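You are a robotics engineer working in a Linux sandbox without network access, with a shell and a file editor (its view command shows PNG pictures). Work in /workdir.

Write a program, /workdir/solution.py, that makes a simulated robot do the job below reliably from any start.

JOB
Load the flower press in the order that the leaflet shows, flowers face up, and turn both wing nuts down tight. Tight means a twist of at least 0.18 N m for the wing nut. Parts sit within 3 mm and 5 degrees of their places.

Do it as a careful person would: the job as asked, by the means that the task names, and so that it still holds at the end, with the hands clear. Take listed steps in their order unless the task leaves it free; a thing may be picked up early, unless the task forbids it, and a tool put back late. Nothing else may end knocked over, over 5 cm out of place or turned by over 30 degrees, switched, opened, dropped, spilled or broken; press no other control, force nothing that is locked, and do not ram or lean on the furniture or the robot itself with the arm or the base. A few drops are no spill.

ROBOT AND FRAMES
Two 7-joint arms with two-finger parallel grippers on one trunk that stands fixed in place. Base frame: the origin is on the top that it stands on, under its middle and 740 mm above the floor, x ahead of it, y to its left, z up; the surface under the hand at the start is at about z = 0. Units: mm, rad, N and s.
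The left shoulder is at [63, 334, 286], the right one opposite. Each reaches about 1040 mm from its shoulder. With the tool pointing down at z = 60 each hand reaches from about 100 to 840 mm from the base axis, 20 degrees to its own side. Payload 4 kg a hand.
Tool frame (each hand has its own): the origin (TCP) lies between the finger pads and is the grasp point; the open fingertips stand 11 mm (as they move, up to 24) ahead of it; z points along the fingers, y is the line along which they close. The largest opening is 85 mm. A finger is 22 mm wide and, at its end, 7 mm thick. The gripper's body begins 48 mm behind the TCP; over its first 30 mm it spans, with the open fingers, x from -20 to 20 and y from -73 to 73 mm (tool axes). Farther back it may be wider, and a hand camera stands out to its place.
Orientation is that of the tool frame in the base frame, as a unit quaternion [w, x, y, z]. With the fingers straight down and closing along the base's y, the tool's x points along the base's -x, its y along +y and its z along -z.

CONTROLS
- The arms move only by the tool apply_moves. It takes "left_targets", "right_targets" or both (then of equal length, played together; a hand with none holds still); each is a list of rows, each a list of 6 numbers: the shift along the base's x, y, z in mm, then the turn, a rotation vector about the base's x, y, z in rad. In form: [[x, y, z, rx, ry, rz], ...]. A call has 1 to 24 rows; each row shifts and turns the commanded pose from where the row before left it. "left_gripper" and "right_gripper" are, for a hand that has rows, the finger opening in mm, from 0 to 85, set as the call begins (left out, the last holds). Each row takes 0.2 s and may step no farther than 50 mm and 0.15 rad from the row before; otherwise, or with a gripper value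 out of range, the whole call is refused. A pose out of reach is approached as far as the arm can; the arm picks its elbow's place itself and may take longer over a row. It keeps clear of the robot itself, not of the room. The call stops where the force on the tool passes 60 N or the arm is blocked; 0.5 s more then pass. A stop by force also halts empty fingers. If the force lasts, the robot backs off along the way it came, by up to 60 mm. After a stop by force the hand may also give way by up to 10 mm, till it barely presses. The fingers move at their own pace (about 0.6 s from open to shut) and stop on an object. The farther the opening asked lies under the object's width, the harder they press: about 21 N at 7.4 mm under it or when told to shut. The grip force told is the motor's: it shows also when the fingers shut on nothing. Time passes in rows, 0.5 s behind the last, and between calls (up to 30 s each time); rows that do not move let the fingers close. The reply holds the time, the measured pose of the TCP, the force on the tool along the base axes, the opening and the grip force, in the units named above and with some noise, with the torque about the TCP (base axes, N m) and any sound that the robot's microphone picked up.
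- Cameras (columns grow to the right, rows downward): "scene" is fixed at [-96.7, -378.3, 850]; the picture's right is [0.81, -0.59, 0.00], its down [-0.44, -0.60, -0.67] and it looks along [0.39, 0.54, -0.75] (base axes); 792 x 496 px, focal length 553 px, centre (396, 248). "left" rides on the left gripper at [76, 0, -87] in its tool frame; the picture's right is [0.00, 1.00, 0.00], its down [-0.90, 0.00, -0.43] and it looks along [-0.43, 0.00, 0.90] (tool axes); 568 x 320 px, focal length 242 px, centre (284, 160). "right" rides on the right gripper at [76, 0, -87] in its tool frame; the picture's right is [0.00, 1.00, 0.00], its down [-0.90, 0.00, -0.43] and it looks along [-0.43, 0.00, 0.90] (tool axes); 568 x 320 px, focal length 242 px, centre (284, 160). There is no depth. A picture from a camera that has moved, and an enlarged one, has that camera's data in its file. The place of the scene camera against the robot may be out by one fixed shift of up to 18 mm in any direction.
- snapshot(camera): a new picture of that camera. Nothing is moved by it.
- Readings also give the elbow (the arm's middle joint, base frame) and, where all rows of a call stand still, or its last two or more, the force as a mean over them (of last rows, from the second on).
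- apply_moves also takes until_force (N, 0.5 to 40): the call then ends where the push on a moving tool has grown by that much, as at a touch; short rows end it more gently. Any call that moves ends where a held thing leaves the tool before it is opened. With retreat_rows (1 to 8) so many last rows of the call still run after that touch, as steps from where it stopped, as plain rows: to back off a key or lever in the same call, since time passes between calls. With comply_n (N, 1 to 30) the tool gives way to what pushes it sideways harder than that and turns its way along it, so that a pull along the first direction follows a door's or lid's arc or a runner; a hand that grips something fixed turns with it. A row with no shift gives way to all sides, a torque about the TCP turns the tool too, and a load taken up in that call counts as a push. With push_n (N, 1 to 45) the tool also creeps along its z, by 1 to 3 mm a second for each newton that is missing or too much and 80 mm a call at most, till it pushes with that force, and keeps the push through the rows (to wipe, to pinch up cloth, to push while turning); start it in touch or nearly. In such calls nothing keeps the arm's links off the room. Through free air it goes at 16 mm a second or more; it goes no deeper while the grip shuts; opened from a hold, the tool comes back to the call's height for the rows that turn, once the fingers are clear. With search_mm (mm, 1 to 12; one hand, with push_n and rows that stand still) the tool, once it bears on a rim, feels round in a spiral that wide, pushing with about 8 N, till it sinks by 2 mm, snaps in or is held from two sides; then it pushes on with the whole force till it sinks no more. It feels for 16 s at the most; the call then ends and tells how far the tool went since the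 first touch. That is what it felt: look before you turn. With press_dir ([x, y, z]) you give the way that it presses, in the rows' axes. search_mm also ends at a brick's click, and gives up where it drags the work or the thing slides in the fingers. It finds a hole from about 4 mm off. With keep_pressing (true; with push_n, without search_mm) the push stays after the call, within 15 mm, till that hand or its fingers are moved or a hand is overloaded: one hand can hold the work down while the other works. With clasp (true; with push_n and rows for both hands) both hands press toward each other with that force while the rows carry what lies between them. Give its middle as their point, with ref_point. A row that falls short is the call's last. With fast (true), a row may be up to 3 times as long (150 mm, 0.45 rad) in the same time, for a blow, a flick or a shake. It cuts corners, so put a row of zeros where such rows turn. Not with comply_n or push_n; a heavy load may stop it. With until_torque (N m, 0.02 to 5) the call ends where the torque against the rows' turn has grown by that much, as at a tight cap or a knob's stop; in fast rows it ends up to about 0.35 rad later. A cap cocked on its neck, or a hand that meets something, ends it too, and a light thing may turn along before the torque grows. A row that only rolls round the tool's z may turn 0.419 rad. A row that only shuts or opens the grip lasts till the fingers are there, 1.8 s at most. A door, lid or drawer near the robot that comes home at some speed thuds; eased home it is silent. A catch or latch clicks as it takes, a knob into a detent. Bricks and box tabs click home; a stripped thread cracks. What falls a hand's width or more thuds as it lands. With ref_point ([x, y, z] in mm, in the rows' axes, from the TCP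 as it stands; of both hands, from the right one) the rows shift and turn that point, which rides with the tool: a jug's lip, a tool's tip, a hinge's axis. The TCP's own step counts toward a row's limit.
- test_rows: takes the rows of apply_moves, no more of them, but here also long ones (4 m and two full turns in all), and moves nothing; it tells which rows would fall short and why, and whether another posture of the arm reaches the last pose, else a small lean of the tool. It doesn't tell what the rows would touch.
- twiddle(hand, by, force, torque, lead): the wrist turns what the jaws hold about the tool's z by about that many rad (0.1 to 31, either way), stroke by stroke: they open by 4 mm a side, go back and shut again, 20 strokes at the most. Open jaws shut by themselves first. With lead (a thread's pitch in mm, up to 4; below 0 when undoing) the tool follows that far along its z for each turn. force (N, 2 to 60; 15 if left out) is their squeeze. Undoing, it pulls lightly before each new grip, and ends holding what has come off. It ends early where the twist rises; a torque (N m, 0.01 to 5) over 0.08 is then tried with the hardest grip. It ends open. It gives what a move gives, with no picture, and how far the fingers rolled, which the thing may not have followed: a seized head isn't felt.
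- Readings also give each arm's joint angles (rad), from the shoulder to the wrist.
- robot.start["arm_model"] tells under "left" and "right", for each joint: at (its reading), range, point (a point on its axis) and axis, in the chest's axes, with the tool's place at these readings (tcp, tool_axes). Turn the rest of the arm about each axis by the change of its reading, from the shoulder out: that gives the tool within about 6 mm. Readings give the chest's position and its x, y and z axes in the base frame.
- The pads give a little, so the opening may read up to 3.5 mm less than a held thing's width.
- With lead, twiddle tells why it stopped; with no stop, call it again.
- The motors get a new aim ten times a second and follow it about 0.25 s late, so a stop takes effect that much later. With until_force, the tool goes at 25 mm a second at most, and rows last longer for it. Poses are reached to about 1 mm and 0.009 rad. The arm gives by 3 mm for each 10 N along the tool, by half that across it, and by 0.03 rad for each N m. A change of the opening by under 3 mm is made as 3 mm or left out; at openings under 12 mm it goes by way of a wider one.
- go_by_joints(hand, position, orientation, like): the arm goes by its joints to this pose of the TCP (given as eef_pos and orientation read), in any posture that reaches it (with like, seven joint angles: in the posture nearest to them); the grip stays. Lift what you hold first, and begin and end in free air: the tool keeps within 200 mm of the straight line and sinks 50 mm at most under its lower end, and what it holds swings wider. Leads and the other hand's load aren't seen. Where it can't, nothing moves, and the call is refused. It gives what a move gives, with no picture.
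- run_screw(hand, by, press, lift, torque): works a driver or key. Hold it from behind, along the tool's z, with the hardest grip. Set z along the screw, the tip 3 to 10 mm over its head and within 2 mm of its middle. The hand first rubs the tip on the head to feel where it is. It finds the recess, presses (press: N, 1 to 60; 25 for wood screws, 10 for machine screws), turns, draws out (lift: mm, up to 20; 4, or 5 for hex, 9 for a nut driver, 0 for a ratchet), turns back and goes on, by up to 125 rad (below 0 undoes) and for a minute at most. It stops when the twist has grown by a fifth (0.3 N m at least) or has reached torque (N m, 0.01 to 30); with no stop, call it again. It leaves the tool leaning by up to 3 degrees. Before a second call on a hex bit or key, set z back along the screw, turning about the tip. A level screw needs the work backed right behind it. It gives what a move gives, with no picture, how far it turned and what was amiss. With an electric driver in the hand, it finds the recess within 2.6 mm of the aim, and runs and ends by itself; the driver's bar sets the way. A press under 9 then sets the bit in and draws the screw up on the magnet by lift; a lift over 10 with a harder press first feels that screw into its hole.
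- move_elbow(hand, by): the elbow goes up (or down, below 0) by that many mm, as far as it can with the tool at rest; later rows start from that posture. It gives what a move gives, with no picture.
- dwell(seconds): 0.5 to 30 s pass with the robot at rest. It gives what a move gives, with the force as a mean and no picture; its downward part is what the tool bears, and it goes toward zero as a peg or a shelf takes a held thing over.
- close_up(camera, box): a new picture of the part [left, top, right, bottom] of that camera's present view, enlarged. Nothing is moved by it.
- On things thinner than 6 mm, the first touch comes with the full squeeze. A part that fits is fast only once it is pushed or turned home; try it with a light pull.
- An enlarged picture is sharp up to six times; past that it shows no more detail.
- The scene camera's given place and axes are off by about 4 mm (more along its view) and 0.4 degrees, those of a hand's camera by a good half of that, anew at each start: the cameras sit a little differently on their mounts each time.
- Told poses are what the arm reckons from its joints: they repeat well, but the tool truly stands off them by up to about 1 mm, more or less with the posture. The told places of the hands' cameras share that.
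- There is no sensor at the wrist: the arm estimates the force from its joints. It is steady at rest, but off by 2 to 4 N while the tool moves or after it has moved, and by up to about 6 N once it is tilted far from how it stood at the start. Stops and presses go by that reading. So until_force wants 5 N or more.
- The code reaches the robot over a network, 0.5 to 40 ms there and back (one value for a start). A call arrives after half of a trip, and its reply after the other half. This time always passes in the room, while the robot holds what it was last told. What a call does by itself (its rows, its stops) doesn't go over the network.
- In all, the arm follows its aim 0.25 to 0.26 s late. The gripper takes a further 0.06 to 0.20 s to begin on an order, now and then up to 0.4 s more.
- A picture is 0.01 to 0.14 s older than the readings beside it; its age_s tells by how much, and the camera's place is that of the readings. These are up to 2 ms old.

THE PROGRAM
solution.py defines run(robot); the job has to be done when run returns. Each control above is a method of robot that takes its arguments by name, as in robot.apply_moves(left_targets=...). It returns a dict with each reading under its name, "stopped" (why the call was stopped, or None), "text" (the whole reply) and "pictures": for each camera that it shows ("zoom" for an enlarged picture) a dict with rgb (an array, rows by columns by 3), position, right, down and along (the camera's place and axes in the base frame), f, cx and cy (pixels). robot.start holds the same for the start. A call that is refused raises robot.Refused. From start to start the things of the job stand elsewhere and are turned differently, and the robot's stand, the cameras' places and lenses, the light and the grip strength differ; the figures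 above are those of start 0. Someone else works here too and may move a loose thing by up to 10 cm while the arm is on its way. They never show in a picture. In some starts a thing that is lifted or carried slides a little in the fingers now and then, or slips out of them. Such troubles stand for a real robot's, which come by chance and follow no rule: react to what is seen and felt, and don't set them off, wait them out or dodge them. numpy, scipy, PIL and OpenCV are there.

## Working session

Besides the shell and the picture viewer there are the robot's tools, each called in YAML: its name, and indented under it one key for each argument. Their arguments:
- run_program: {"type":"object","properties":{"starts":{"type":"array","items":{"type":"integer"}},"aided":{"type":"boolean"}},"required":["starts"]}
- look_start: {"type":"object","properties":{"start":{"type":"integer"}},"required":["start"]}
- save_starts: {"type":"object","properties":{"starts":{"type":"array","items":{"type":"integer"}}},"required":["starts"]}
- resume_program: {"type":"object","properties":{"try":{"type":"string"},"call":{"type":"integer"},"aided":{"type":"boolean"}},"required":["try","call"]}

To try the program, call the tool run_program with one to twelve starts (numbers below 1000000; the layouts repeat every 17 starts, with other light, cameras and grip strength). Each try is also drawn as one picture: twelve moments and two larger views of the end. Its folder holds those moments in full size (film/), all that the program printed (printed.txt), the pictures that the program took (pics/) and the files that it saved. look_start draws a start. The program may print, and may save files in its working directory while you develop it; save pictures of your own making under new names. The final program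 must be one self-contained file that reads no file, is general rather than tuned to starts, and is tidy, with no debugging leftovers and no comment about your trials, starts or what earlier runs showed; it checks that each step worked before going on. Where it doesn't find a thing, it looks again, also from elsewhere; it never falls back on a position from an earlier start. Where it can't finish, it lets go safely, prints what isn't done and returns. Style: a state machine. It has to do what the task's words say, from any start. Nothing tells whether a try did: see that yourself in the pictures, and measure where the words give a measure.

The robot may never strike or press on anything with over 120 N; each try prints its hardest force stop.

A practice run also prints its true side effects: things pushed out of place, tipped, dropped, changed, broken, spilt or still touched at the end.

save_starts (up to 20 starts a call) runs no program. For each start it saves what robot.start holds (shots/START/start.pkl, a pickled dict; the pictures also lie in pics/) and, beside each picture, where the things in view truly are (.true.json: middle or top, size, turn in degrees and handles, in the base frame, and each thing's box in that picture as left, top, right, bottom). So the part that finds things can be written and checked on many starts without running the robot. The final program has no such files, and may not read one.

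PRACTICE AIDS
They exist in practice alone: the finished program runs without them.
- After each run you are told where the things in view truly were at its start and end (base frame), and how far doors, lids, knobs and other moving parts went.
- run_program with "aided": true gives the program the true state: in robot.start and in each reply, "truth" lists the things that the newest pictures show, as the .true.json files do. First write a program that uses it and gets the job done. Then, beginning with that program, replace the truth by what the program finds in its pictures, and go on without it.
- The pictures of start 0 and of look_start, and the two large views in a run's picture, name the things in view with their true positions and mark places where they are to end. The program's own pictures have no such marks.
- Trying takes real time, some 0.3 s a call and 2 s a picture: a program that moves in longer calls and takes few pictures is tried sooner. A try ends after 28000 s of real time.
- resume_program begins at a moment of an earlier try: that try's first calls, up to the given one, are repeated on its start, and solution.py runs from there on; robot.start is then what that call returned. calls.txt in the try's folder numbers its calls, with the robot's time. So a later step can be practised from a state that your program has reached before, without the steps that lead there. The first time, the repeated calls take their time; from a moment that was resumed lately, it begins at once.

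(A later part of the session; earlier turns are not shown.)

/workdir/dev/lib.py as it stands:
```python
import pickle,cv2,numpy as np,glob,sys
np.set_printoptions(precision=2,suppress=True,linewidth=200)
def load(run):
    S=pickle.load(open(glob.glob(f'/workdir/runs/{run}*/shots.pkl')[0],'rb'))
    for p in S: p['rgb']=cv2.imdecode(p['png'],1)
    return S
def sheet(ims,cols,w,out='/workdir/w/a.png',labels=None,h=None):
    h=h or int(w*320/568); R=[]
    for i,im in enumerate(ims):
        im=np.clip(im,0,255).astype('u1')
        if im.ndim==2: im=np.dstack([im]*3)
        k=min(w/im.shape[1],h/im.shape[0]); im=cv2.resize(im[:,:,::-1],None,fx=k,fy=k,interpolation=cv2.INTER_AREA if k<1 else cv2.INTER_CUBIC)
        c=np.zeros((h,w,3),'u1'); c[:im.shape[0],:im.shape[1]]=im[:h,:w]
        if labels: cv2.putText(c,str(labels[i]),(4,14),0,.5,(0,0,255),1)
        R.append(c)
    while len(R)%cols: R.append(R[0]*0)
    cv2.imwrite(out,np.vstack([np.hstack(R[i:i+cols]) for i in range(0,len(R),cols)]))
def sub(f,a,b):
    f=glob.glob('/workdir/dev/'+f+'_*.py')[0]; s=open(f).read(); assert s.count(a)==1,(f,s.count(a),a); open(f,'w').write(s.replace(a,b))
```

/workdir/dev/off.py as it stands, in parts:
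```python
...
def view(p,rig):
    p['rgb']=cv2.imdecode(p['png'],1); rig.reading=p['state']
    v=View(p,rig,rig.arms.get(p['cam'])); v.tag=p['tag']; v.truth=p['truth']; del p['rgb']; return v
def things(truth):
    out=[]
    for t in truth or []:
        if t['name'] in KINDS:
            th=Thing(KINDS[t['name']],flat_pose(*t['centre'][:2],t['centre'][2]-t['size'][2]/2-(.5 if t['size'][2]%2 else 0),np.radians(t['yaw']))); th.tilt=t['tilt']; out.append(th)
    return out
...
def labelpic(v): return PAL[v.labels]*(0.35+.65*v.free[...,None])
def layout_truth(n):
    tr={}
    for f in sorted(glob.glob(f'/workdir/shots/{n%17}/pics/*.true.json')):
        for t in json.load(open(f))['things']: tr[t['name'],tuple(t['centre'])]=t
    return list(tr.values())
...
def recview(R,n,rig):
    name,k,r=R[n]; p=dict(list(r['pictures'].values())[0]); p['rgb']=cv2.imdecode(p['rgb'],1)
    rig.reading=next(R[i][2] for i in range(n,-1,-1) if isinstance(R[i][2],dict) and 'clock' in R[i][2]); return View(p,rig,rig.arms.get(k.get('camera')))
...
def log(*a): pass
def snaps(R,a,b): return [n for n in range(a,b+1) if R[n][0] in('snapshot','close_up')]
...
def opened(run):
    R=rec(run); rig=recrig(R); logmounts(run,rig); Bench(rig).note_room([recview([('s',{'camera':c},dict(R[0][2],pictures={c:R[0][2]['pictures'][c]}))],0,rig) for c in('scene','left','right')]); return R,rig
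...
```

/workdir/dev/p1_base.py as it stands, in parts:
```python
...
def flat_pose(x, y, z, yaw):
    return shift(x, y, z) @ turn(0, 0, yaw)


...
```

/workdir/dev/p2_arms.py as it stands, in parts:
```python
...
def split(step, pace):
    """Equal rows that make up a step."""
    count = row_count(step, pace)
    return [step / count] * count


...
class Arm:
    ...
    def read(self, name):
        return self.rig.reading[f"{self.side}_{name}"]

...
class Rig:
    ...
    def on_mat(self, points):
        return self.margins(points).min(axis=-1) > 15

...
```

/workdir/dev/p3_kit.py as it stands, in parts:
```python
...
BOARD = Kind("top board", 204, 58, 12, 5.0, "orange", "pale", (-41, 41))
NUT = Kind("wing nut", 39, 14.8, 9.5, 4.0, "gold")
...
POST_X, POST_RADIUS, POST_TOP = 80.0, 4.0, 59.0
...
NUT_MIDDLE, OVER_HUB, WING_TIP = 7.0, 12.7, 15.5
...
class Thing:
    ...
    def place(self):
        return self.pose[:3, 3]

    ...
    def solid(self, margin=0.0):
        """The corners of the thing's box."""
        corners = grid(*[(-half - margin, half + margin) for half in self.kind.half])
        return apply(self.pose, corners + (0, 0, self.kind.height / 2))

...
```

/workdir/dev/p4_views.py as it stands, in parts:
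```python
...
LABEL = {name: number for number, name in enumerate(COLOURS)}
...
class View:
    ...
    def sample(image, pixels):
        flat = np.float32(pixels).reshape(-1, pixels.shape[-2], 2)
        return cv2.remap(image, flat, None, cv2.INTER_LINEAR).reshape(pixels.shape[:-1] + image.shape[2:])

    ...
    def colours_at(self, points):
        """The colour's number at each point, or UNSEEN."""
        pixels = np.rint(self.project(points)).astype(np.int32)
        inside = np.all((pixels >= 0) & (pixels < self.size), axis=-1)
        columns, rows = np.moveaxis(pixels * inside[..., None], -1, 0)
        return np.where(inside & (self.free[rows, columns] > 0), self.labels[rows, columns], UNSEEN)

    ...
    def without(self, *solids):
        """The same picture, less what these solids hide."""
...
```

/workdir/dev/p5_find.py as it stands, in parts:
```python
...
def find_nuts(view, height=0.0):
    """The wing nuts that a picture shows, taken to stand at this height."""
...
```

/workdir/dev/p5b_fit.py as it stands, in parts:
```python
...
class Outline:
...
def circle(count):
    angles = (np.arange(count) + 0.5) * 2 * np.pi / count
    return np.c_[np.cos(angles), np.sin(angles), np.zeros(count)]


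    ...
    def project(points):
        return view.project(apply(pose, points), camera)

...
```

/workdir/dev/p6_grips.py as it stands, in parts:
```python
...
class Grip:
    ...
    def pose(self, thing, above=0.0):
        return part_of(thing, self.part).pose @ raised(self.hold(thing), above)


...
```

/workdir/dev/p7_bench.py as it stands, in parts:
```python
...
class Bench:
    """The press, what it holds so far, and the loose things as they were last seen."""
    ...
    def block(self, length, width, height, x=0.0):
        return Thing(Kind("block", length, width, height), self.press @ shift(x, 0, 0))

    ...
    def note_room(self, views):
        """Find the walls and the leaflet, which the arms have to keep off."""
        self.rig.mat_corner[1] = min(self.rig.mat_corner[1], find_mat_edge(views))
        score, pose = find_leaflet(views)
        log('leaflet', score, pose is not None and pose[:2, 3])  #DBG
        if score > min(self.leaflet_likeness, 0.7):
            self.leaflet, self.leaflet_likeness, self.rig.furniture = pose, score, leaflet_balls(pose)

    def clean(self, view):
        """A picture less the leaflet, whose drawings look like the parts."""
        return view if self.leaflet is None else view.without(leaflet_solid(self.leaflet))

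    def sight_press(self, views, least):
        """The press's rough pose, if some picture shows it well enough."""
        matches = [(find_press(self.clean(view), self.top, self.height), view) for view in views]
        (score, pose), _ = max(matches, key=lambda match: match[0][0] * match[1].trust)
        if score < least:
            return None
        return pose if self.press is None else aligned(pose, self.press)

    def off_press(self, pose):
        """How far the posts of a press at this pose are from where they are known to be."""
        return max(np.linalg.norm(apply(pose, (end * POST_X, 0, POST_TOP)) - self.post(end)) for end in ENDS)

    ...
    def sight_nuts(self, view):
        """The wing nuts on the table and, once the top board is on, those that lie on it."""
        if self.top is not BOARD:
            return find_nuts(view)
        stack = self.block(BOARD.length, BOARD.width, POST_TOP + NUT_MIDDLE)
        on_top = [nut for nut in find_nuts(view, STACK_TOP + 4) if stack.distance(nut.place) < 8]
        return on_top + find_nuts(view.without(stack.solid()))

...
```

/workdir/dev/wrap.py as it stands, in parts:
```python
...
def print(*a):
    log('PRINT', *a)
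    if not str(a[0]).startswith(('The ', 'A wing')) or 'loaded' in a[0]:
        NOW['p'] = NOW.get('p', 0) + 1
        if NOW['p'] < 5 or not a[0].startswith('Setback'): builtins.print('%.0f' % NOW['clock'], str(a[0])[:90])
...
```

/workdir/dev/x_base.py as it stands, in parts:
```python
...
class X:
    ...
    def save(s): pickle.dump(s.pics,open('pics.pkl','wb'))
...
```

```bash
cd /workdir; cat dev/p5b_fit.py dev/p5c_shape.py; sed -n '/DROP 0/,$p' runs/025_start125/log.txt | cut -c1-170 | grep -v leaflet | head -50
```

```text
# ---------------------------------------------------------------------------------------------
# Measuring poses by edges
# ---------------------------------------------------------------------------------------------

# How far a pose may be off its first guess: the shift and the turn, in the part's own axes.
ON_TABLE = (10, 10, 0.3, 0.001, 0.001, 0.1)
UNMOVED = (1, 1, 0.3, 0.001, 0.001, 0.008)
ON_POSTS = (3, 3, 3, 0.01, 0.01, 0.03)
ANYHOW = (10, 10, 8, 0.12, 0.12, 0.1)
IN_HAND = (8, 1.5, 5, 0.01, 0.15, 0.02)
MOUNT_SPREAD = (3, 3, 3, 0.005, 0.005, 0.005)


@dataclass
class Outline:
    """Points of a part's upper edges, the outward normals there, and the height of the walls below."""
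    points: np.ndarray
    normals: np.ndarray
    wall: float
    colour: str


def circle(count):
    angles = (np.arange(count) + 0.5) * 2 * np.pi / count
    return np.c_[np.cos(angles), np.sin(angles), np.zeros(count)]


def outline_of(kind):
    length, width, _ = kind.half
    points, normals = [], []
    for side in (-1, 1):
        along = grid(np.linspace(4 - length, length - 4, 48), (side * width,), (kind.height,))
        across = grid((side * length,), np.linspace(3 - width, width - 3, 24), (kind.height,))
        points += [along, across]
        normals += [np.tile((0, side, 0), (len(along), 1)), np.tile((side, 0, 0), (len(across), 1))]
        if kind.hole:
            points.append(circle(20) * kind.hole + (side * POST_X, 0, kind.height))
            normals.append(-circle(20))
    return Outline(np.vstack(points), np.vstack(normals), kind.height, kind.colour)


def trace(view, outline, pose, camera, reach):
    """Find an outline's edges within some mm of where they are expected.

    Returns how many of its points the picture covers, and for those with an edge: the points,
    the edge's pixels, its normals in the picture and its uncertainty in pixels.
    """
    def project(points):
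        return view.project(apply(pose, points), camera)

    eye = apply(inverse(pose), camera[:3, 3])
    wall_shows = np.sum((eye - outline.points) * outline.normals, axis=1) > 0
    wall = np.linalg.norm(project(outline.points) - project(outline.points - (0, 0, outline.wall)), axis=1)
    points = outline.points - np.outer(wall_shows, (0, 0, outline.wall))
    pixels = project(points)
    across = (project(points + np.cross(outline.normals, (0, 0, 1))) - pixels)[:, ::-1] * (1, -1)
    across /= np.linalg.norm(across, axis=1, keepdims=True) + 1e-9
    across *= np.sign(np.sum(across * (project(points + outline.normals) - pixels), axis=1, keepdims=True))
    wall *= wall_shows * np.abs(np.sum(across * (pixels - project(outline.points)), axis=1)) / (wall + 1e-9)

    span = max(2.0, reach * view.focal / np.median(np.linalg.norm(eye - points, axis=1)))
    offsets = np.arange(-np.ceil(span) - 3, np.ceil(span) + 3.1, 0.5)
    lines = pixels[:, None] + across[:, None] * offsets[:, None]
    covered = view.shows(lines)[:, np.abs(offsets) <= 3].all(axis=1)
    colour = sum(view.sample(view.rgb, lines + across[:, None, ::-1] * (side, -side)) for side in (-1, 0, 1)) / 3
    tones = view.sample(view.tones, lines)
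    contrast = np.where(wall[:, None] > 1.5, 150 * np.linalg.norm(tones[:, 4:, :2] - tones[:, :-4, :2], axis=2),
                        np.linalg.norm(colour[:, 4:] - colour[:, :-4], axis=2))
    middle, spread = np.array(COLOURS[outline.colour])
    own = np.exp(-np.sum(((tones - middle) / spread)[..., :2] ** 2, axis=2) / 12)
    own = np.maximum(own, view.sample(np.float32(view.labels == LABEL[outline.colour]), lines))
    merit = (np.sqrt(contrast[:, 4:-4]) * np.minimum(own[:, :-12], own[:, 1:-11] + 0.3) * view.shows(lines)[:, 6:-6]
             * np.exp(-0.5 * (offsets[6:-6] / span) ** 2))
    peaks = (contrast[:, 4:-4] >= contrast[:, 3:-5]) & (contrast[:, 4:-4] > contrast[:, 5:-3])
    best = np.argmax(merit * peaks, axis=1)
    rows = np.arange(len(points))
    found = covered & ((merit * peaks)[rows, best] > 1.8)
    before, peak, after = (contrast[rows, best + 4 + step] for step in (-1, 0, 1))
    offset = offsets[best + 6] + 0.25 * (after - before) / np.maximum(2 * peak - before - after, 1e-6)
    doubt = 0.35 + np.minimum(wall, 2.5) * 0.5 + 4 / np.maximum(peak, 1)
    return covered.sum(), (points[found], (pixels + across * offset[:, None])[found], across[found], doubt[found])


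@dataclass
class Fit:
    pose: np.ndarray
    support: float
    doubt: float = 0.0
    mount: np.ndarray = None

    @property
    def sound(self):
        return self.support > 0.6 and self.doubt < 0.8


def fit_edges(views, outline, guess, spread, reach=8.0, calibrate=False):
    """The pose that best explains the edges in some pictures; on request also the camera's mount."""
    spread = np.r_[spread, MOUNT_SPREAD if calibrate else ()]
    state = np.zeros(len(spread))

    def cameras(state):
        return [view.pose @ nudge(state[6:]) if calibrate else view.pose for view in views]

    def misses(state, edges):
        pose = guess @ nudge(state[:6])
        return np.concatenate([np.sum((view.project(apply(pose, points), camera) - pixels) * across, axis=1) / doubt
                               for view, camera, (points, pixels, across, doubt) in zip(views, cameras(state), edges)])

    for stage in (reach, reach / 2, 2.0, 1.0):
        covered, edges = zip(*[trace(view, outline, guess @ nudge(state[:6]), camera, stage)
                               for view, camera in zip(views, cameras(state))])
        for tolerance in (4 * stage, 2 * stage, max(stage, 1.5), max(stage / 2, 1.5)):
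            miss = misses(state, edges)
            slopes = np.transpose([(misses(state + step * 1e-3, edges) - miss) / 1e-3 for step in np.diag(spread)])
            weights = 0.25 / (1 + (miss / tolerance) ** 2) ** 2
            firmness = slopes.T @ (slopes * weights[:, None]) + np.eye(len(spread))
            state -= spread * np.linalg.solve(firmness, slopes.T @ (weights * miss) + state / spread)
    hits = np.split(np.abs(misses(state, edges)) < 3, np.cumsum([len(points) for points, *_ in edges]))
    support = min([hit.sum() / count for hit, count in zip(hits, covered) if count > 30], default=0.0)
    doubt = (spread * np.sqrt(np.diag(np.linalg.inv(firmness))))[:2].max()
    mount = views[0].arm.mount @ nudge(state[6:]) if calibrate else None
    return Fit(guess @ nudge(state[:6]), support, doubt, mount)


# ---------------------------------------------------------------------------------------------
# Measuring poses by silhouettes
# ---------------------------------------------------------------------------------------------

@dataclass
class Shape:
    """Convex solids to paint in order (1 the thing, -1 its ground, 0 either), and what tells the two apart."""
    coats: list
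    evidence: Callable

    def paint(self, view, pose):
        canvas = np.zeros(view.free.shape, np.int8)
        for solid, value in self.coats:
            pixels = np.clip(view.project(apply(pose, solid)), -9000, 9000)
            cv2.fillConvexPoly(canvas, cv2.convexHull(np.int32(pixels * 16)), value, shift=4)
        return canvas


def drum(radius, *heights):
    return np.vstack([circle(20) * radius + (0, 0, height) for height in heights])


def wing(side, margin):
    profile = np.array([(7.5, 2), (13.8, 4.9), (19.1, 11.7), (19.2, 18.4), (17.8, 20.6), (11.3, 21.2), (5.8, 9.4)])
    profile = profile + margin * np.sign(profile - profile.mean(axis=0))
    return np.array([(side * x, y, z) for x, z in profile for y in (-1.65 - margin, 1.65 + margin)])


def yellower(view, ground):
    """Brass is yellower than what it lies on, or else it glares."""
    glare = (view.rgb[..., :2].min(axis=2) > 245) & (view.rgb[..., 2] < view.rgb[..., 1] - 12)
    return np.where(glare, 1.0, (ground[1] - view.tones[..., 1] - 0.26) / 0.12)


def whiter(view, ground):
    warmth, ground_warmth = view.tones[..., 0] - view.tones[..., 1], ground[0] - ground[1]
    return np.minimum((ground_warmth + 0.35) / 2 - warmth, view.tones[..., 2] - ground[2] + 0.45) / 0.08


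def warm(view, _ground):
    return (view.tones[..., 0] - view.tones[..., 1] - 0.42) / 0.2


def layer_shape(kind):
    own = [LABEL[colour] for colour in (kind.colour, kind.marks) if colour]
    thing = Thing(kind, np.eye(4))
    return Shape([(thing.solid(7), -1), (thing.solid(), 1)], lambda view, _: 2.0 * np.isin(view.labels, own) - 1)


def loaded_press_shape():
    base, board = Thing(BASE, np.eye(4)), Thing(BOARD, shift(0, 0, STACK_TOP - BOARD.height))
    return Shape([(np.vstack([base.solid(6), board.solid(6)]), -1), (np.vstack([base.solid(), board.solid()]), 0),
                  (base.solid(), 1), (board.solid(), 1)], warm)


NUT_SHAPE = Shape([(drum(13.5, 0, 9), -1), (wing(-1, 2.5), -1), (wing(1, 2.5), -1), (drum(10.5, 0, 3), 1),
                   (drum(7.5, 0, 10.5), 1), (wing(-1, 0), 1), (wing(1, 0), 1)], yellower)
POST_SHAPE = Shape([(drum(6.5, -4, 2), -1), (drum(POST_RADIUS, -20, -6), 0),
                    (np.vstack([drum(POST_RADIUS, -8, -1.2), drum(POST_RADIUS - 1, 0)]), 1)], whiter)
PRESS_SHAPE = loaded_press_shape()


def climb(merit, moves):
    """The numbers, near zero, with the highest merit; they are sought by ever finer moves."""
    state = np.zeros(moves.shape[1])
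    best = merit(state)
    for _ in range(5):
        for _ in range(12):
            before = state
            for move in (*moves, *-moves):
                if (value := merit(state + move)) > best:
                    state, best = state + move, value
            if state is before:
                break
            while (value := merit(2 * state - before)) > best:
                before, state, best = state, 2 * state - before, value
        moves = moves / 2
    return state


def fit_shape(views, shape, guesses, steps):
    """The pose, near the best of some guesses, whose silhouette agrees most with the pictures."""
    evidence = []
    for view in views:
        ground = view.tones[(shape.paint(view, guesses[0]) < 0) & (view.free > 0)]
        ground = np.median(ground, axis=0) if len(ground) else np.zeros(3)
        evidence.append(np.float32(np.clip(shape.evidence(view, ground), -1, 1) * view.free))

    def merit(pose):
        canvases = [shape.paint(view, pose) for view in views]
        return sum(seen[canvas > 0].sum() - seen[canvas < 0].clip(0).sum() for canvas, seen in zip(canvases, evidence))

    def support(view, seen):
        canvas = shape.paint(view, pose) * view.free
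        return min(np.sum(seen[canvas == value]) * value / max(np.sum(canvas == value), 100) for value in (1, -1))

    guess = max(guesses, key=merit)
    moves = np.diag(np.float64(steps))
    eye = apply(inverse(guess), np.mean([view.pose[:3, 3] for view in views], axis=0))
    moves[2, :3] = steps[2] * eye / np.linalg.norm(eye)
    pose = guess @ nudge(climb(lambda state: merit(guess @ nudge(state)), moves[np.nonzero(steps)]))
    return Fit(pose, (1 + min(map(support, views, evidence))) / 2)


def nut_poses(middle):
    """How a nut can lie with its middle near a point: upright, and on its side."""
    return [[flat_pose(*middle + step, yaw) @ turn(roll, 0, 0) @ shift(0, 0, -NUT_MIDDLE)
             for yaw in yaws for step in grid((-3, 0, 3), (-3, 0, 3), (0,))]
            for roll, yaws in ((0.0, HALF_TURN[::2]), (TOPPLED, 2 * HALF_TURN))]


def measure_nut(views, around):
    """The pose of the nut that lies nearest to a point, however it lies."""
    firmness, pull = np.eye(3) * 1e-4, np.asarray(around) * 1e-4
    for view in views:
        rays = gold_patches(view, around[2])
        if not rays:
            return Fit(shift(*around), 0.0)
        eye = view.pose[:3, 3]
        ray = max(rays, key=lambda ray: ray @ (around - eye))
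        across = np.eye(3) - np.outer(ray, ray)
        firmness, pull = firmness + across, pull + across @ eye
    upright, lying = nut_poses(np.linalg.solve(firmness, pull))
    fit = fit_shape(views, NUT_SHAPE, upright, (1.5, 1.5, 1.5, 0, 0, 0.1))
    others = [fit_shape(views, NUT_SHAPE, guesses, (1.5, 1.5, 1.5, 0.15, 0.15, 0.15)) for guesses in (upright, lying)]
    return max([fit] + others, key=lambda each: each.support + 0.03 * (each is fit))


def measure_layer(views, thing, spread=ANYHOW):
    """The pose of a card or board; its silhouette helps where the edges are not found near the guess."""
    outline = outline_of(thing.kind)
    fit = fit_edges(views, outline, thing.pose, spread)
    if fit.support > 0.75:
        return fit
    rough = fit_shape(views, layer_shape(thing.kind), [thing.pose], np.multiply(spread, 0.6))
    return max(fit, fit_edges(views, outline, rough.pose, spread, 4.0), key=lambda each: each.support)


def settle_nut(views, fit):
    """A nut that is measured about upright on the table stands exactly so."""
    if tilt(fit.pose) > 0.35 or abs(fit.pose[2, 3]) > 6:
        return fit
    guesses = [flat_pose(*fit.pose[:2, 3] + step, 0, heading(fit.pose)) for step in grid(*[(-2, 0, 2)] * 2)]
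    return fit_shape(views, NUT_SHAPE, guesses, (1, 1, 0, 0, 0, 0.06))


def settle_layer(views, kind, fit):
    """A layer that is measured about level with the table or with a rest lies exactly so."""
    for level in (0.0, REST_HEIGHT):
        if tilt(fit.pose) < LEVEL and -3.0 < fit.pose[2, 3] - level < 3.3:
            flat = fit_edges(views, outline_of(kind), flat_pose(*fit.pose[:2, 3], level, heading(fit.pose)),
                             ON_TABLE, 3.0)
            return Fit(flat_pose(*flat.pose[:2, 3], level, heading(flat.pose)), fit.support, fit.doubt)
    return fit
 489  632 DROP 0 [387.69 123.28  33.26] [ 36.15 -54.89  32.43]
 491  634 PRINT Setback: dropped on purpose
 491  634 STATE recover
 491  634 STATE survey
 501  646 survey [340.54  77.5    0.83] ('wing', [384.0, 123.0], 0.94, True) ('wing', [346.0, 87.0], 0.72, True)
 501  646 STATE choose
 501  646 choose wing nut [384.4  122.72   0.  ] True 2.40 left nut's wings 12 0 0 17.30
 501  646 STATE examine
 505  653 STATE choose
 505  653 choose wing nut [345.94  87.24  52.  ] True 4.31 right nut's wings 12 3.14 0.50 8.30
 505  653 STATE examine
 515  670 STATE survey
 524  681 survey [340.54  77.5    0.83] ('wing', [383.0, 122.0], 0.94, True) ('wing', [344.0, 89.0], 0.69, True)
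 524  681 STATE choose
 524  681 choose wing nut [383.45 122.47   0.  ] True 3.46 right nut's wings 12 0 0 17.30
 524  681 STATE examine
 527  687 STATE choose
 527  687 choose wing nut [344.28  88.84  52.  ] True 5.73 right wing nut 0 -0.39 0 40
 527  687 STATE examine
 529  689 STATE survey
 534  693 survey [340.54  77.5    0.83] ('wing', [383.0, 125.0], 0.97, True) ('wing', [345.0, 89.0], 0.61, True)
 534  693 STATE choose
 534  693 choose wing nut [382.86 125.23   0.  ] True 4.81 right nut's wings 0 3.14 0.50 17.30
 534  693 STATE examine
 541  707 STATE survey
 550  718 survey [340.54  77.5    0.83] ('wing', [385.0, 127.0], 0.89, True) ('wing', [344.0, 89.0], 0.67, True)
 550  718 STATE choose
 550  718 choose wing nut [384.68 126.61   0.  ] True 6.07 left wing nut 0 -0.39 0 40
 550  718 STATE examine
 554  726 STATE survey
 560  733 survey [340.54  77.5    0.83] ('wing', [376.0, 80.0], 1.0, True) ('wing', [384.0, 125.0], 0.83, True) ('wing', [346.0, 89.0], 0.64, True)
 560  733 STATE choose
 560  733 choose wing nut [376.24  80.    52.  ] True 0.56 right wing nut 0 -0.39 0 32
 560  733 STATE examine
 564  739 STATE survey
 569  743 survey [340.54  77.5    0.83] ('wing', [385.0, 125.0], 0.97, True) ('wing', [343.0, 91.0], 0.56, True)
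 569  743 STATE choose
 569  743 choose wing nut [384.5  125.34   0.  ] True 6.32 left nut's wings 12 0 0 17.30
 569  743 STATE examine
 573  750 STATE choose
 573  750 choose wing nut [342.87  90.55  52.  ] True 7.06 left wing nut 0 -0.39 0 40
 573  750 STATE examine
 575  753 STATE survey
 581  758 survey [340.54  77.5    0.83] ('wing', [377.0, 79.0], 0.97, True) ('wing', [383.0, 124.0], 0.92, True)
 581  758 STATE choose
 581  758 choose wing nut [376.91  79.48  52.  ] True 1.61 left wing nut 0 -0.39 0 32
 581  758 STATE examine
 585  766 STATE survey
 591  772 survey [340.54  77.5    0.83] ('wing', [377.0, 79.0], 0.94, True) ('wing', [383.0, 124.0], 0.89, True) ('wing', [346.0, 86.0], 0.67, True)
 591  772 STATE choose
```

```bash
cd /workdir; cat > w/n1.py <<'E'
exec(open('/workdir/dev/off.py').read())
R,rig=opened('025_start125')
ims=[];lab=[]
for n in snaps(R,495,575):
    if R[n][1].get('camera')=='scene': continue
    if n in (505,515,527,541,554,573) or n+1 in ():
        pass
for n in [n for n in snaps(R,502,575) if R[n-1][0] not in('snapshot','close_up') and R[n+1][0] not in('snapshot',)]:
    v=recview(R,n,rig); ims.append(v.rgb); lab.append(n)
sheet(ims[:6],2,568,labels=lab); print(lab)
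E
python3 w/n1.py
```

```text
[505, 515, 527, 529, 541, 554, 564, 573, 575]
```

View /workdir/w/a.png

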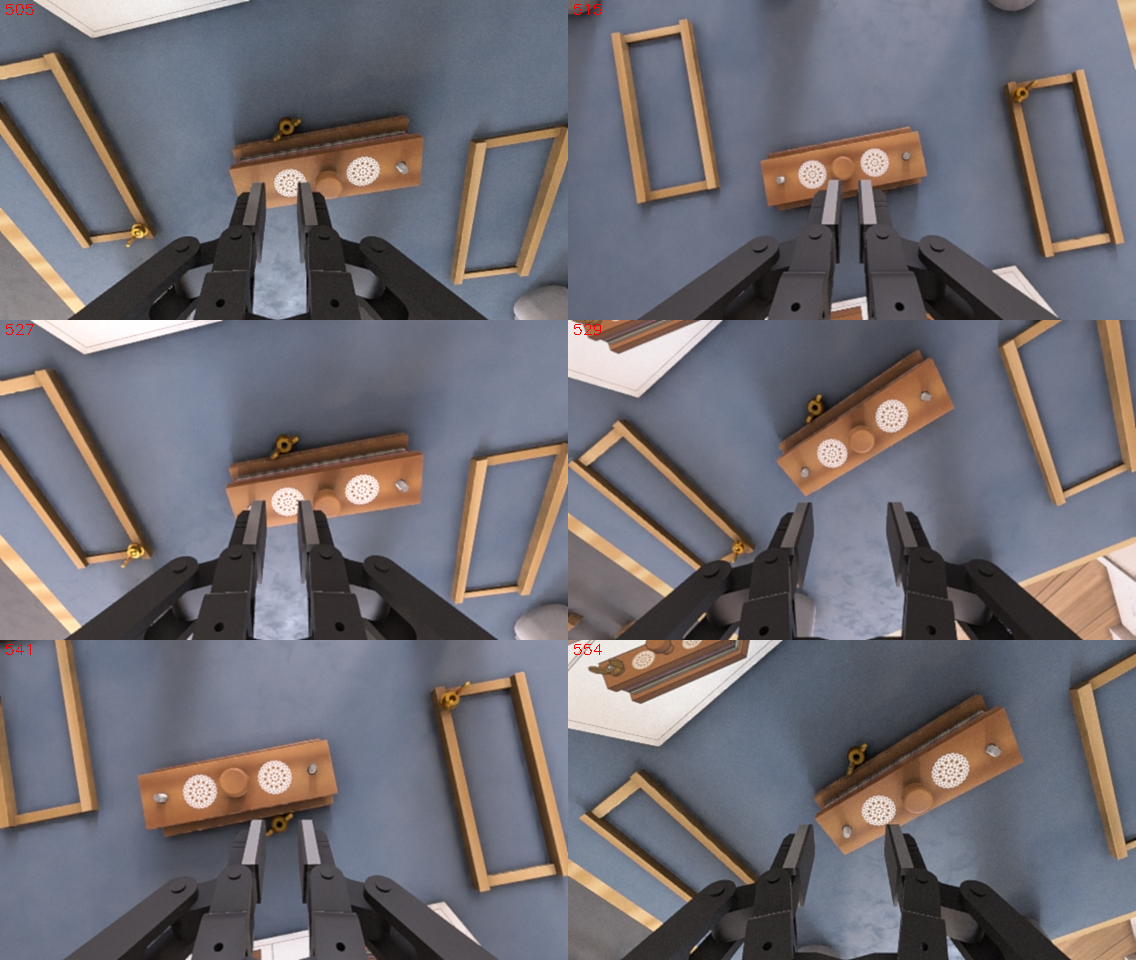

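```bash
cd /workdir; cat > w/n2.py <<'E'
exec(open('/workdir/dev/off.py').read())
R,rig=opened('025_start125')
b=Bench(rig); b.layers=6; b.press=flat_pose(340.54,77.5,.83,0)
ims=[];lab=[]
for n in (505,527,541,554):
    v=recview(R,n,rig)
    f=b.sight_press([v],0.3); b.press=f
    print(n,[(t.place.round(),round(t.likeness,2)) for t in find_nuts(v)],[(t.place.round(),round(t.likeness,2)) for t in b.sight_nuts(v)], b.off_press(f), f[:3,3])
    for p in ((385,125,7),(238,327,20)):
        u=np.int32(v.project(np.array([p]))[0]); x0,y0=np.clip(u-30,0,None)
        ims+= [v.rgb[y0:y0+60,x0:x0+60],labelpic(v.without(b.block(BOARD.length, BOARD.width, POST_TOP + NUT_MIDDLE).solid()))[y0:y0+60,x0:x0+60]]
sheet(ims,4,250,h=250)
E
python3 w/n2.py
```

```text
505 [] [] 0.0 [342.39  78.77   0.  ]
527 [] [] 0.0 [342.39  78.27   0.  ]
541 [] [] 0.0 [342.34  77.99   0.  ]
554 [] [] 0.0 [329.59 149.64   0.  ]
```

View /workdir/w/a.png

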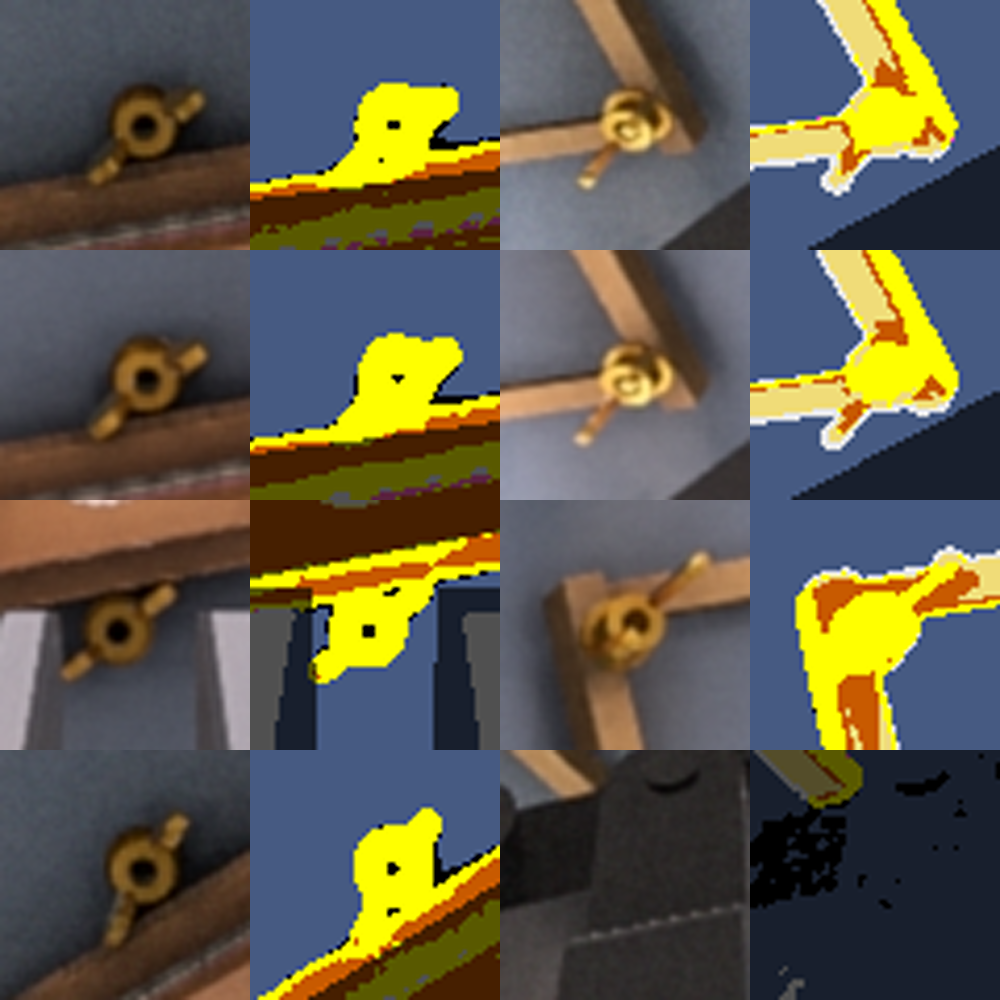

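```bash
cd /workdir; cat > w/n3.py <<'E'
exec(open('/workdir/dev/off.py').read())
R,rig=opened('025_start125')
ims=[]
for n in (505,541,554,529):
    v=recview(R,n,rig)
    for p in ((385,125,7),(238,327,20)):
        u=np.int32(v.project(np.array([p]))[0]); x0,y0=np.clip(u-30,0,None); s=np.s_[y0:y0+60,x0:x0+60]
        t=v.tones[s]
        def q(a,lo,hi): return cv2.applyColorMap(np.uint8(np.clip((a-lo)/(hi-lo),0,1)*255),cv2.COLORMAP_JET)[...,::-1]
        ims+= [v.rgb[s],q(-t[...,1],0.3,1.3),q(t[...,0],0.2,0.7),q(-t[...,1]-t[...,0],0.0,0.8)]
sheet(ims,8,170,h=170)
E
python3 w/n3.py
```

```text
(no output)
```

View /workdir/w/a.png

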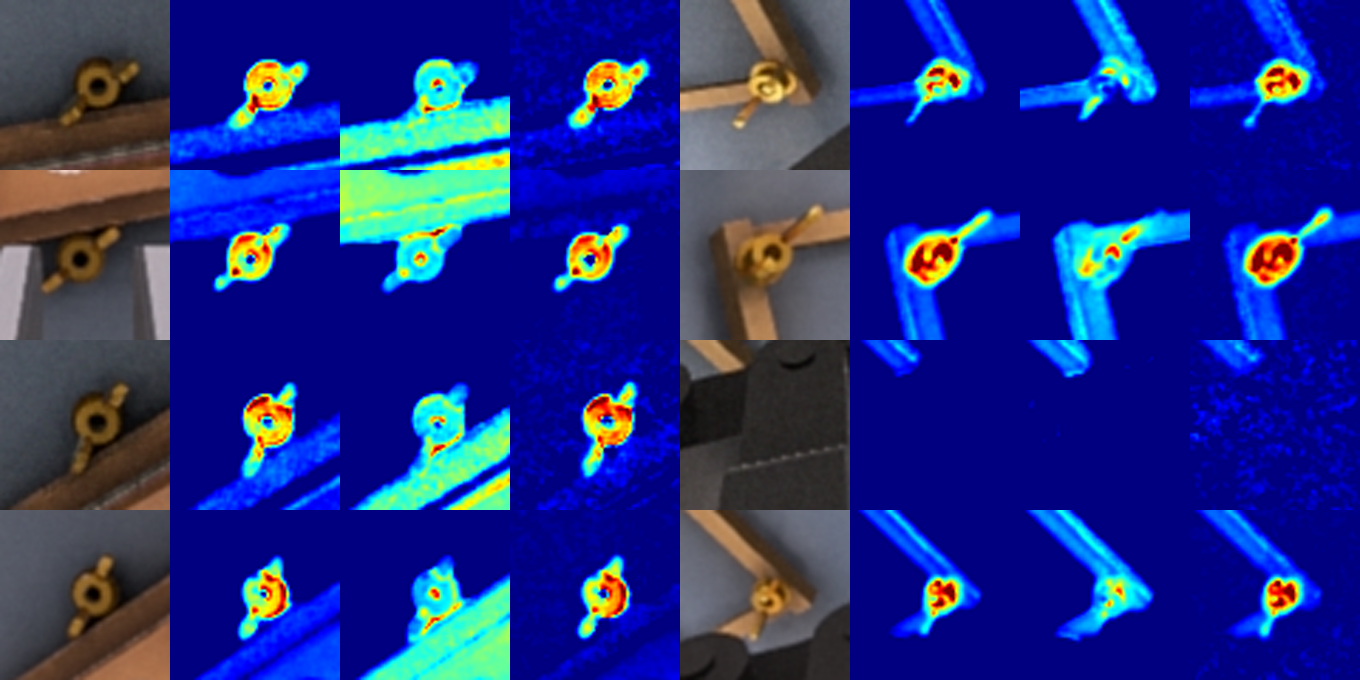

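```bash
cd /workdir; cat > w/n4.py <<'E'
exec(open('/workdir/dev/off.py').read())
def patches2(thr):
    def gold_patches(view, height):
        gold = (view.labels == LABEL["gold"]) & (view.tones[..., 0] + view.tones[..., 1] < -thr)
        gold = cv2.morphologyEx(np.uint8(gold) & view.free, cv2.MORPH_CLOSE, np.ones((3, 3)))
        _, _, stats, centres = cv2.connectedComponentsWithStats(gold)
        rays = np.c_[(centres[1:] - view.centre) / view.focal, np.ones(len(centres) - 1)] @ view.pose[:3, :3].T
        depths = (height - view.pose[2, 3]) / np.minimum(rays[:, 2], -0.01)
        areas = stats[1:, cv2.CC_STAT_AREA] * (depths / view.focal) ** 2
        return [ray / np.linalg.norm(ray) for area, ray in zip(areas, rays) if 70 < area < 1000]
    return gold_patches
old=gold_patches
res={}
for d in sorted(glob.glob('/workdir/runs/02[2-5]_start*')):
    run=d.split('/')[-1]; n=int(run.split('start')[1])
    R,rig=opened(run); b=Bench(rig)
    T=[t for t in things(layout_truth(n)) if t.kind is NUT]
    ids=[i for i in range(1,40) if R[i][0]=='snapshot'][:3]
    V=[recview(R,i,rig) for i in ids]; b.note_room(V); V=[b.clean(v) for v in V]
    for name,f in (('old',old),('.2',patches2(.2)),('.26',patches2(.26)),('.32',patches2(.32))):
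        gold_patches=f
        for v in V:
            F=[t for t in find_nuts(v) if rig.on_mat(t.place)]
            hit=[max([t.likeness for t in F if np.linalg.norm(t.place[:2]-u.place[:2])<(25 if v.arm else 60)],default=0) for u in T]
            false=sum(all(np.linalg.norm(t.place[:2]-u.place[:2])>(25 if v.arm else 60) for u in T) for t in F)
            r=res.setdefault((name,bool(v.arm)),[0,0,0,0]); r[0]+=sum(h>0 for h in hit); r[1]+=sum(h>.6 for h in hit); r[2]+=false; r[3]+=len(T)
for k,v in res.items(): print(k,v)
E
time python3 w/n4.py
```

```text
('old', False) [np.int64(81), np.int64(78), 5, 84]
('old', True) [np.int64(156), np.int64(145), 7, 168]
('.2', False) [np.int64(81), np.int64(78), 6, 84]
('.2', True) [np.int64(154), np.int64(148), 5, 168]
('.26', False) [np.int64(79), np.int64(78), 3, 84]
('.26', True) [np.int64(150), np.int64(148), 0, 168]
('.32', False) [np.int64(76), np.int64(76), 2, 84]
('.32', True) [np.int64(134), np.int64(134), 0, 168]
real	1m29.969s
user	1m26.814s
sys	0m2.262s
```

```bash
cd /workdir; cp -r dev dev_bak025
cat > w/n5.py <<'E'
exec(open('/workdir/dev/off.py').read())
def gold_patches(view, height):
    found=[]
    for least in (0.0,0.3):
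        gold = (view.labels == LABEL["gold"]) & (view.tones[..., 0] + view.tones[..., 1] < -least)
        gold = cv2.morphologyEx(np.uint8(gold) & view.free, cv2.MORPH_CLOSE, np.ones((3, 3)))
        _, _, stats, centres = cv2.connectedComponentsWithStats(gold)
        rays = np.c_[(centres[1:] - view.centre) / view.focal, np.ones(len(centres) - 1)] @ view.pose[:3, :3].T
        depths = (height - view.pose[2, 3]) / np.minimum(rays[:, 2], -0.01)
        areas = stats[1:, cv2.CC_STAT_AREA] * (depths / view.focal) ** 2
        found+= [ray / np.linalg.norm(ray) for area, ray in zip(areas, rays) if 70 < area < 1000]
    return found
def feats(view,height=0.):
    eye = view.pose[:3, 3]
    for ray in gold_patches(view, height + NUT_MIDDLE):
        place = eye + ray * (height + NUT_MIDDLE - eye[2]) / ray[2]
        core = place + np.vstack([circle(12) * radius for radius in (4, 6, 8)])
        t=view.sample(view.tones, view.project(core))
        if view.rig.on_mat(place): yield place,np.mean(view.colours_at(core) == LABEL["gold"]),-np.median(t[:,1]),-np.median(t[:,0]+t[:,1])
out=[]
for d in sorted(glob.glob('/workdir/runs/02[2-5]_start*')):
    run=d.split('/')[-1]; n=int(run.split('start')[1])
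    R,rig=opened(run); b=Bench(rig)
    T=[t for t in things(layout_truth(n)) if t.kind is NUT]
    ids=[i for i in range(1,40) if R[i][0]=='snapshot'][:3]
    V=[recview(R,i,rig) for i in ids]; b.note_room(V); V=[b.clean(v) for v in V]
    for v in V:
        for p,g,dep,br in feats(v):
            out.append((bool(v.arm),min(np.linalg.norm(p[:2]-u.place[:2]) for u in T)<(25 if v.arm else 60),g,dep,br))
    # pictures of the closed press
    L=[int(l.split()[0]) for l in open(d+'/log.txt') if 'top board is in' in l]
    if L:
        for i in [i for i in range(L[0]-2,L[0]+12) if R[i][0]=='snapshot'][:3]:
            v=b.clean(recview(R,i,rig))
            for p,g,dep,br in feats(v):
                if min(np.linalg.norm(p[:2]-u.place[:2]) for u in T)>110: out.append((bool(v.arm),False,g,dep,br))
o=np.array(out); np.save('w/nutfeat.npy',o)
for arm in (0,1):
    for true in (1,0):
        s=o[(o[:,0]==arm)&(o[:,1]==true)&(o[:,2]>0.5)]
        print(arm,true,len(s),'depth',np.percentile(s[:,3],[0,2,10,50,90,98,100]),'brass',np.percentile(s[:,4],[0,2,10,50,90,98,100]))
E
time python3 w/n5.py
```

```text
0 1 156 depth [0.53 0.59 0.64 0.73 0.85 0.9  0.95] brass [0.19 0.24 0.3  0.37 0.48 0.52 0.54]
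0 0 24 depth [0.23 0.26 0.34 0.44 0.53 0.62 0.64] brass [0.04 0.04 0.05 0.12 0.27 0.33 0.34]
1 1 303 depth [0.36 0.48 0.6  0.71 0.82 0.87 0.97] brass [0.07 0.17 0.26 0.35 0.43 0.46 0.5 ]
1 0 88 depth [0.23 0.25 0.3  0.4  0.5  0.52 0.53] brass [0.   0.03 0.04 0.09 0.16 0.37 0.44]
real	1m32.744s
user	1m30.130s
sys	0m1.791s
```

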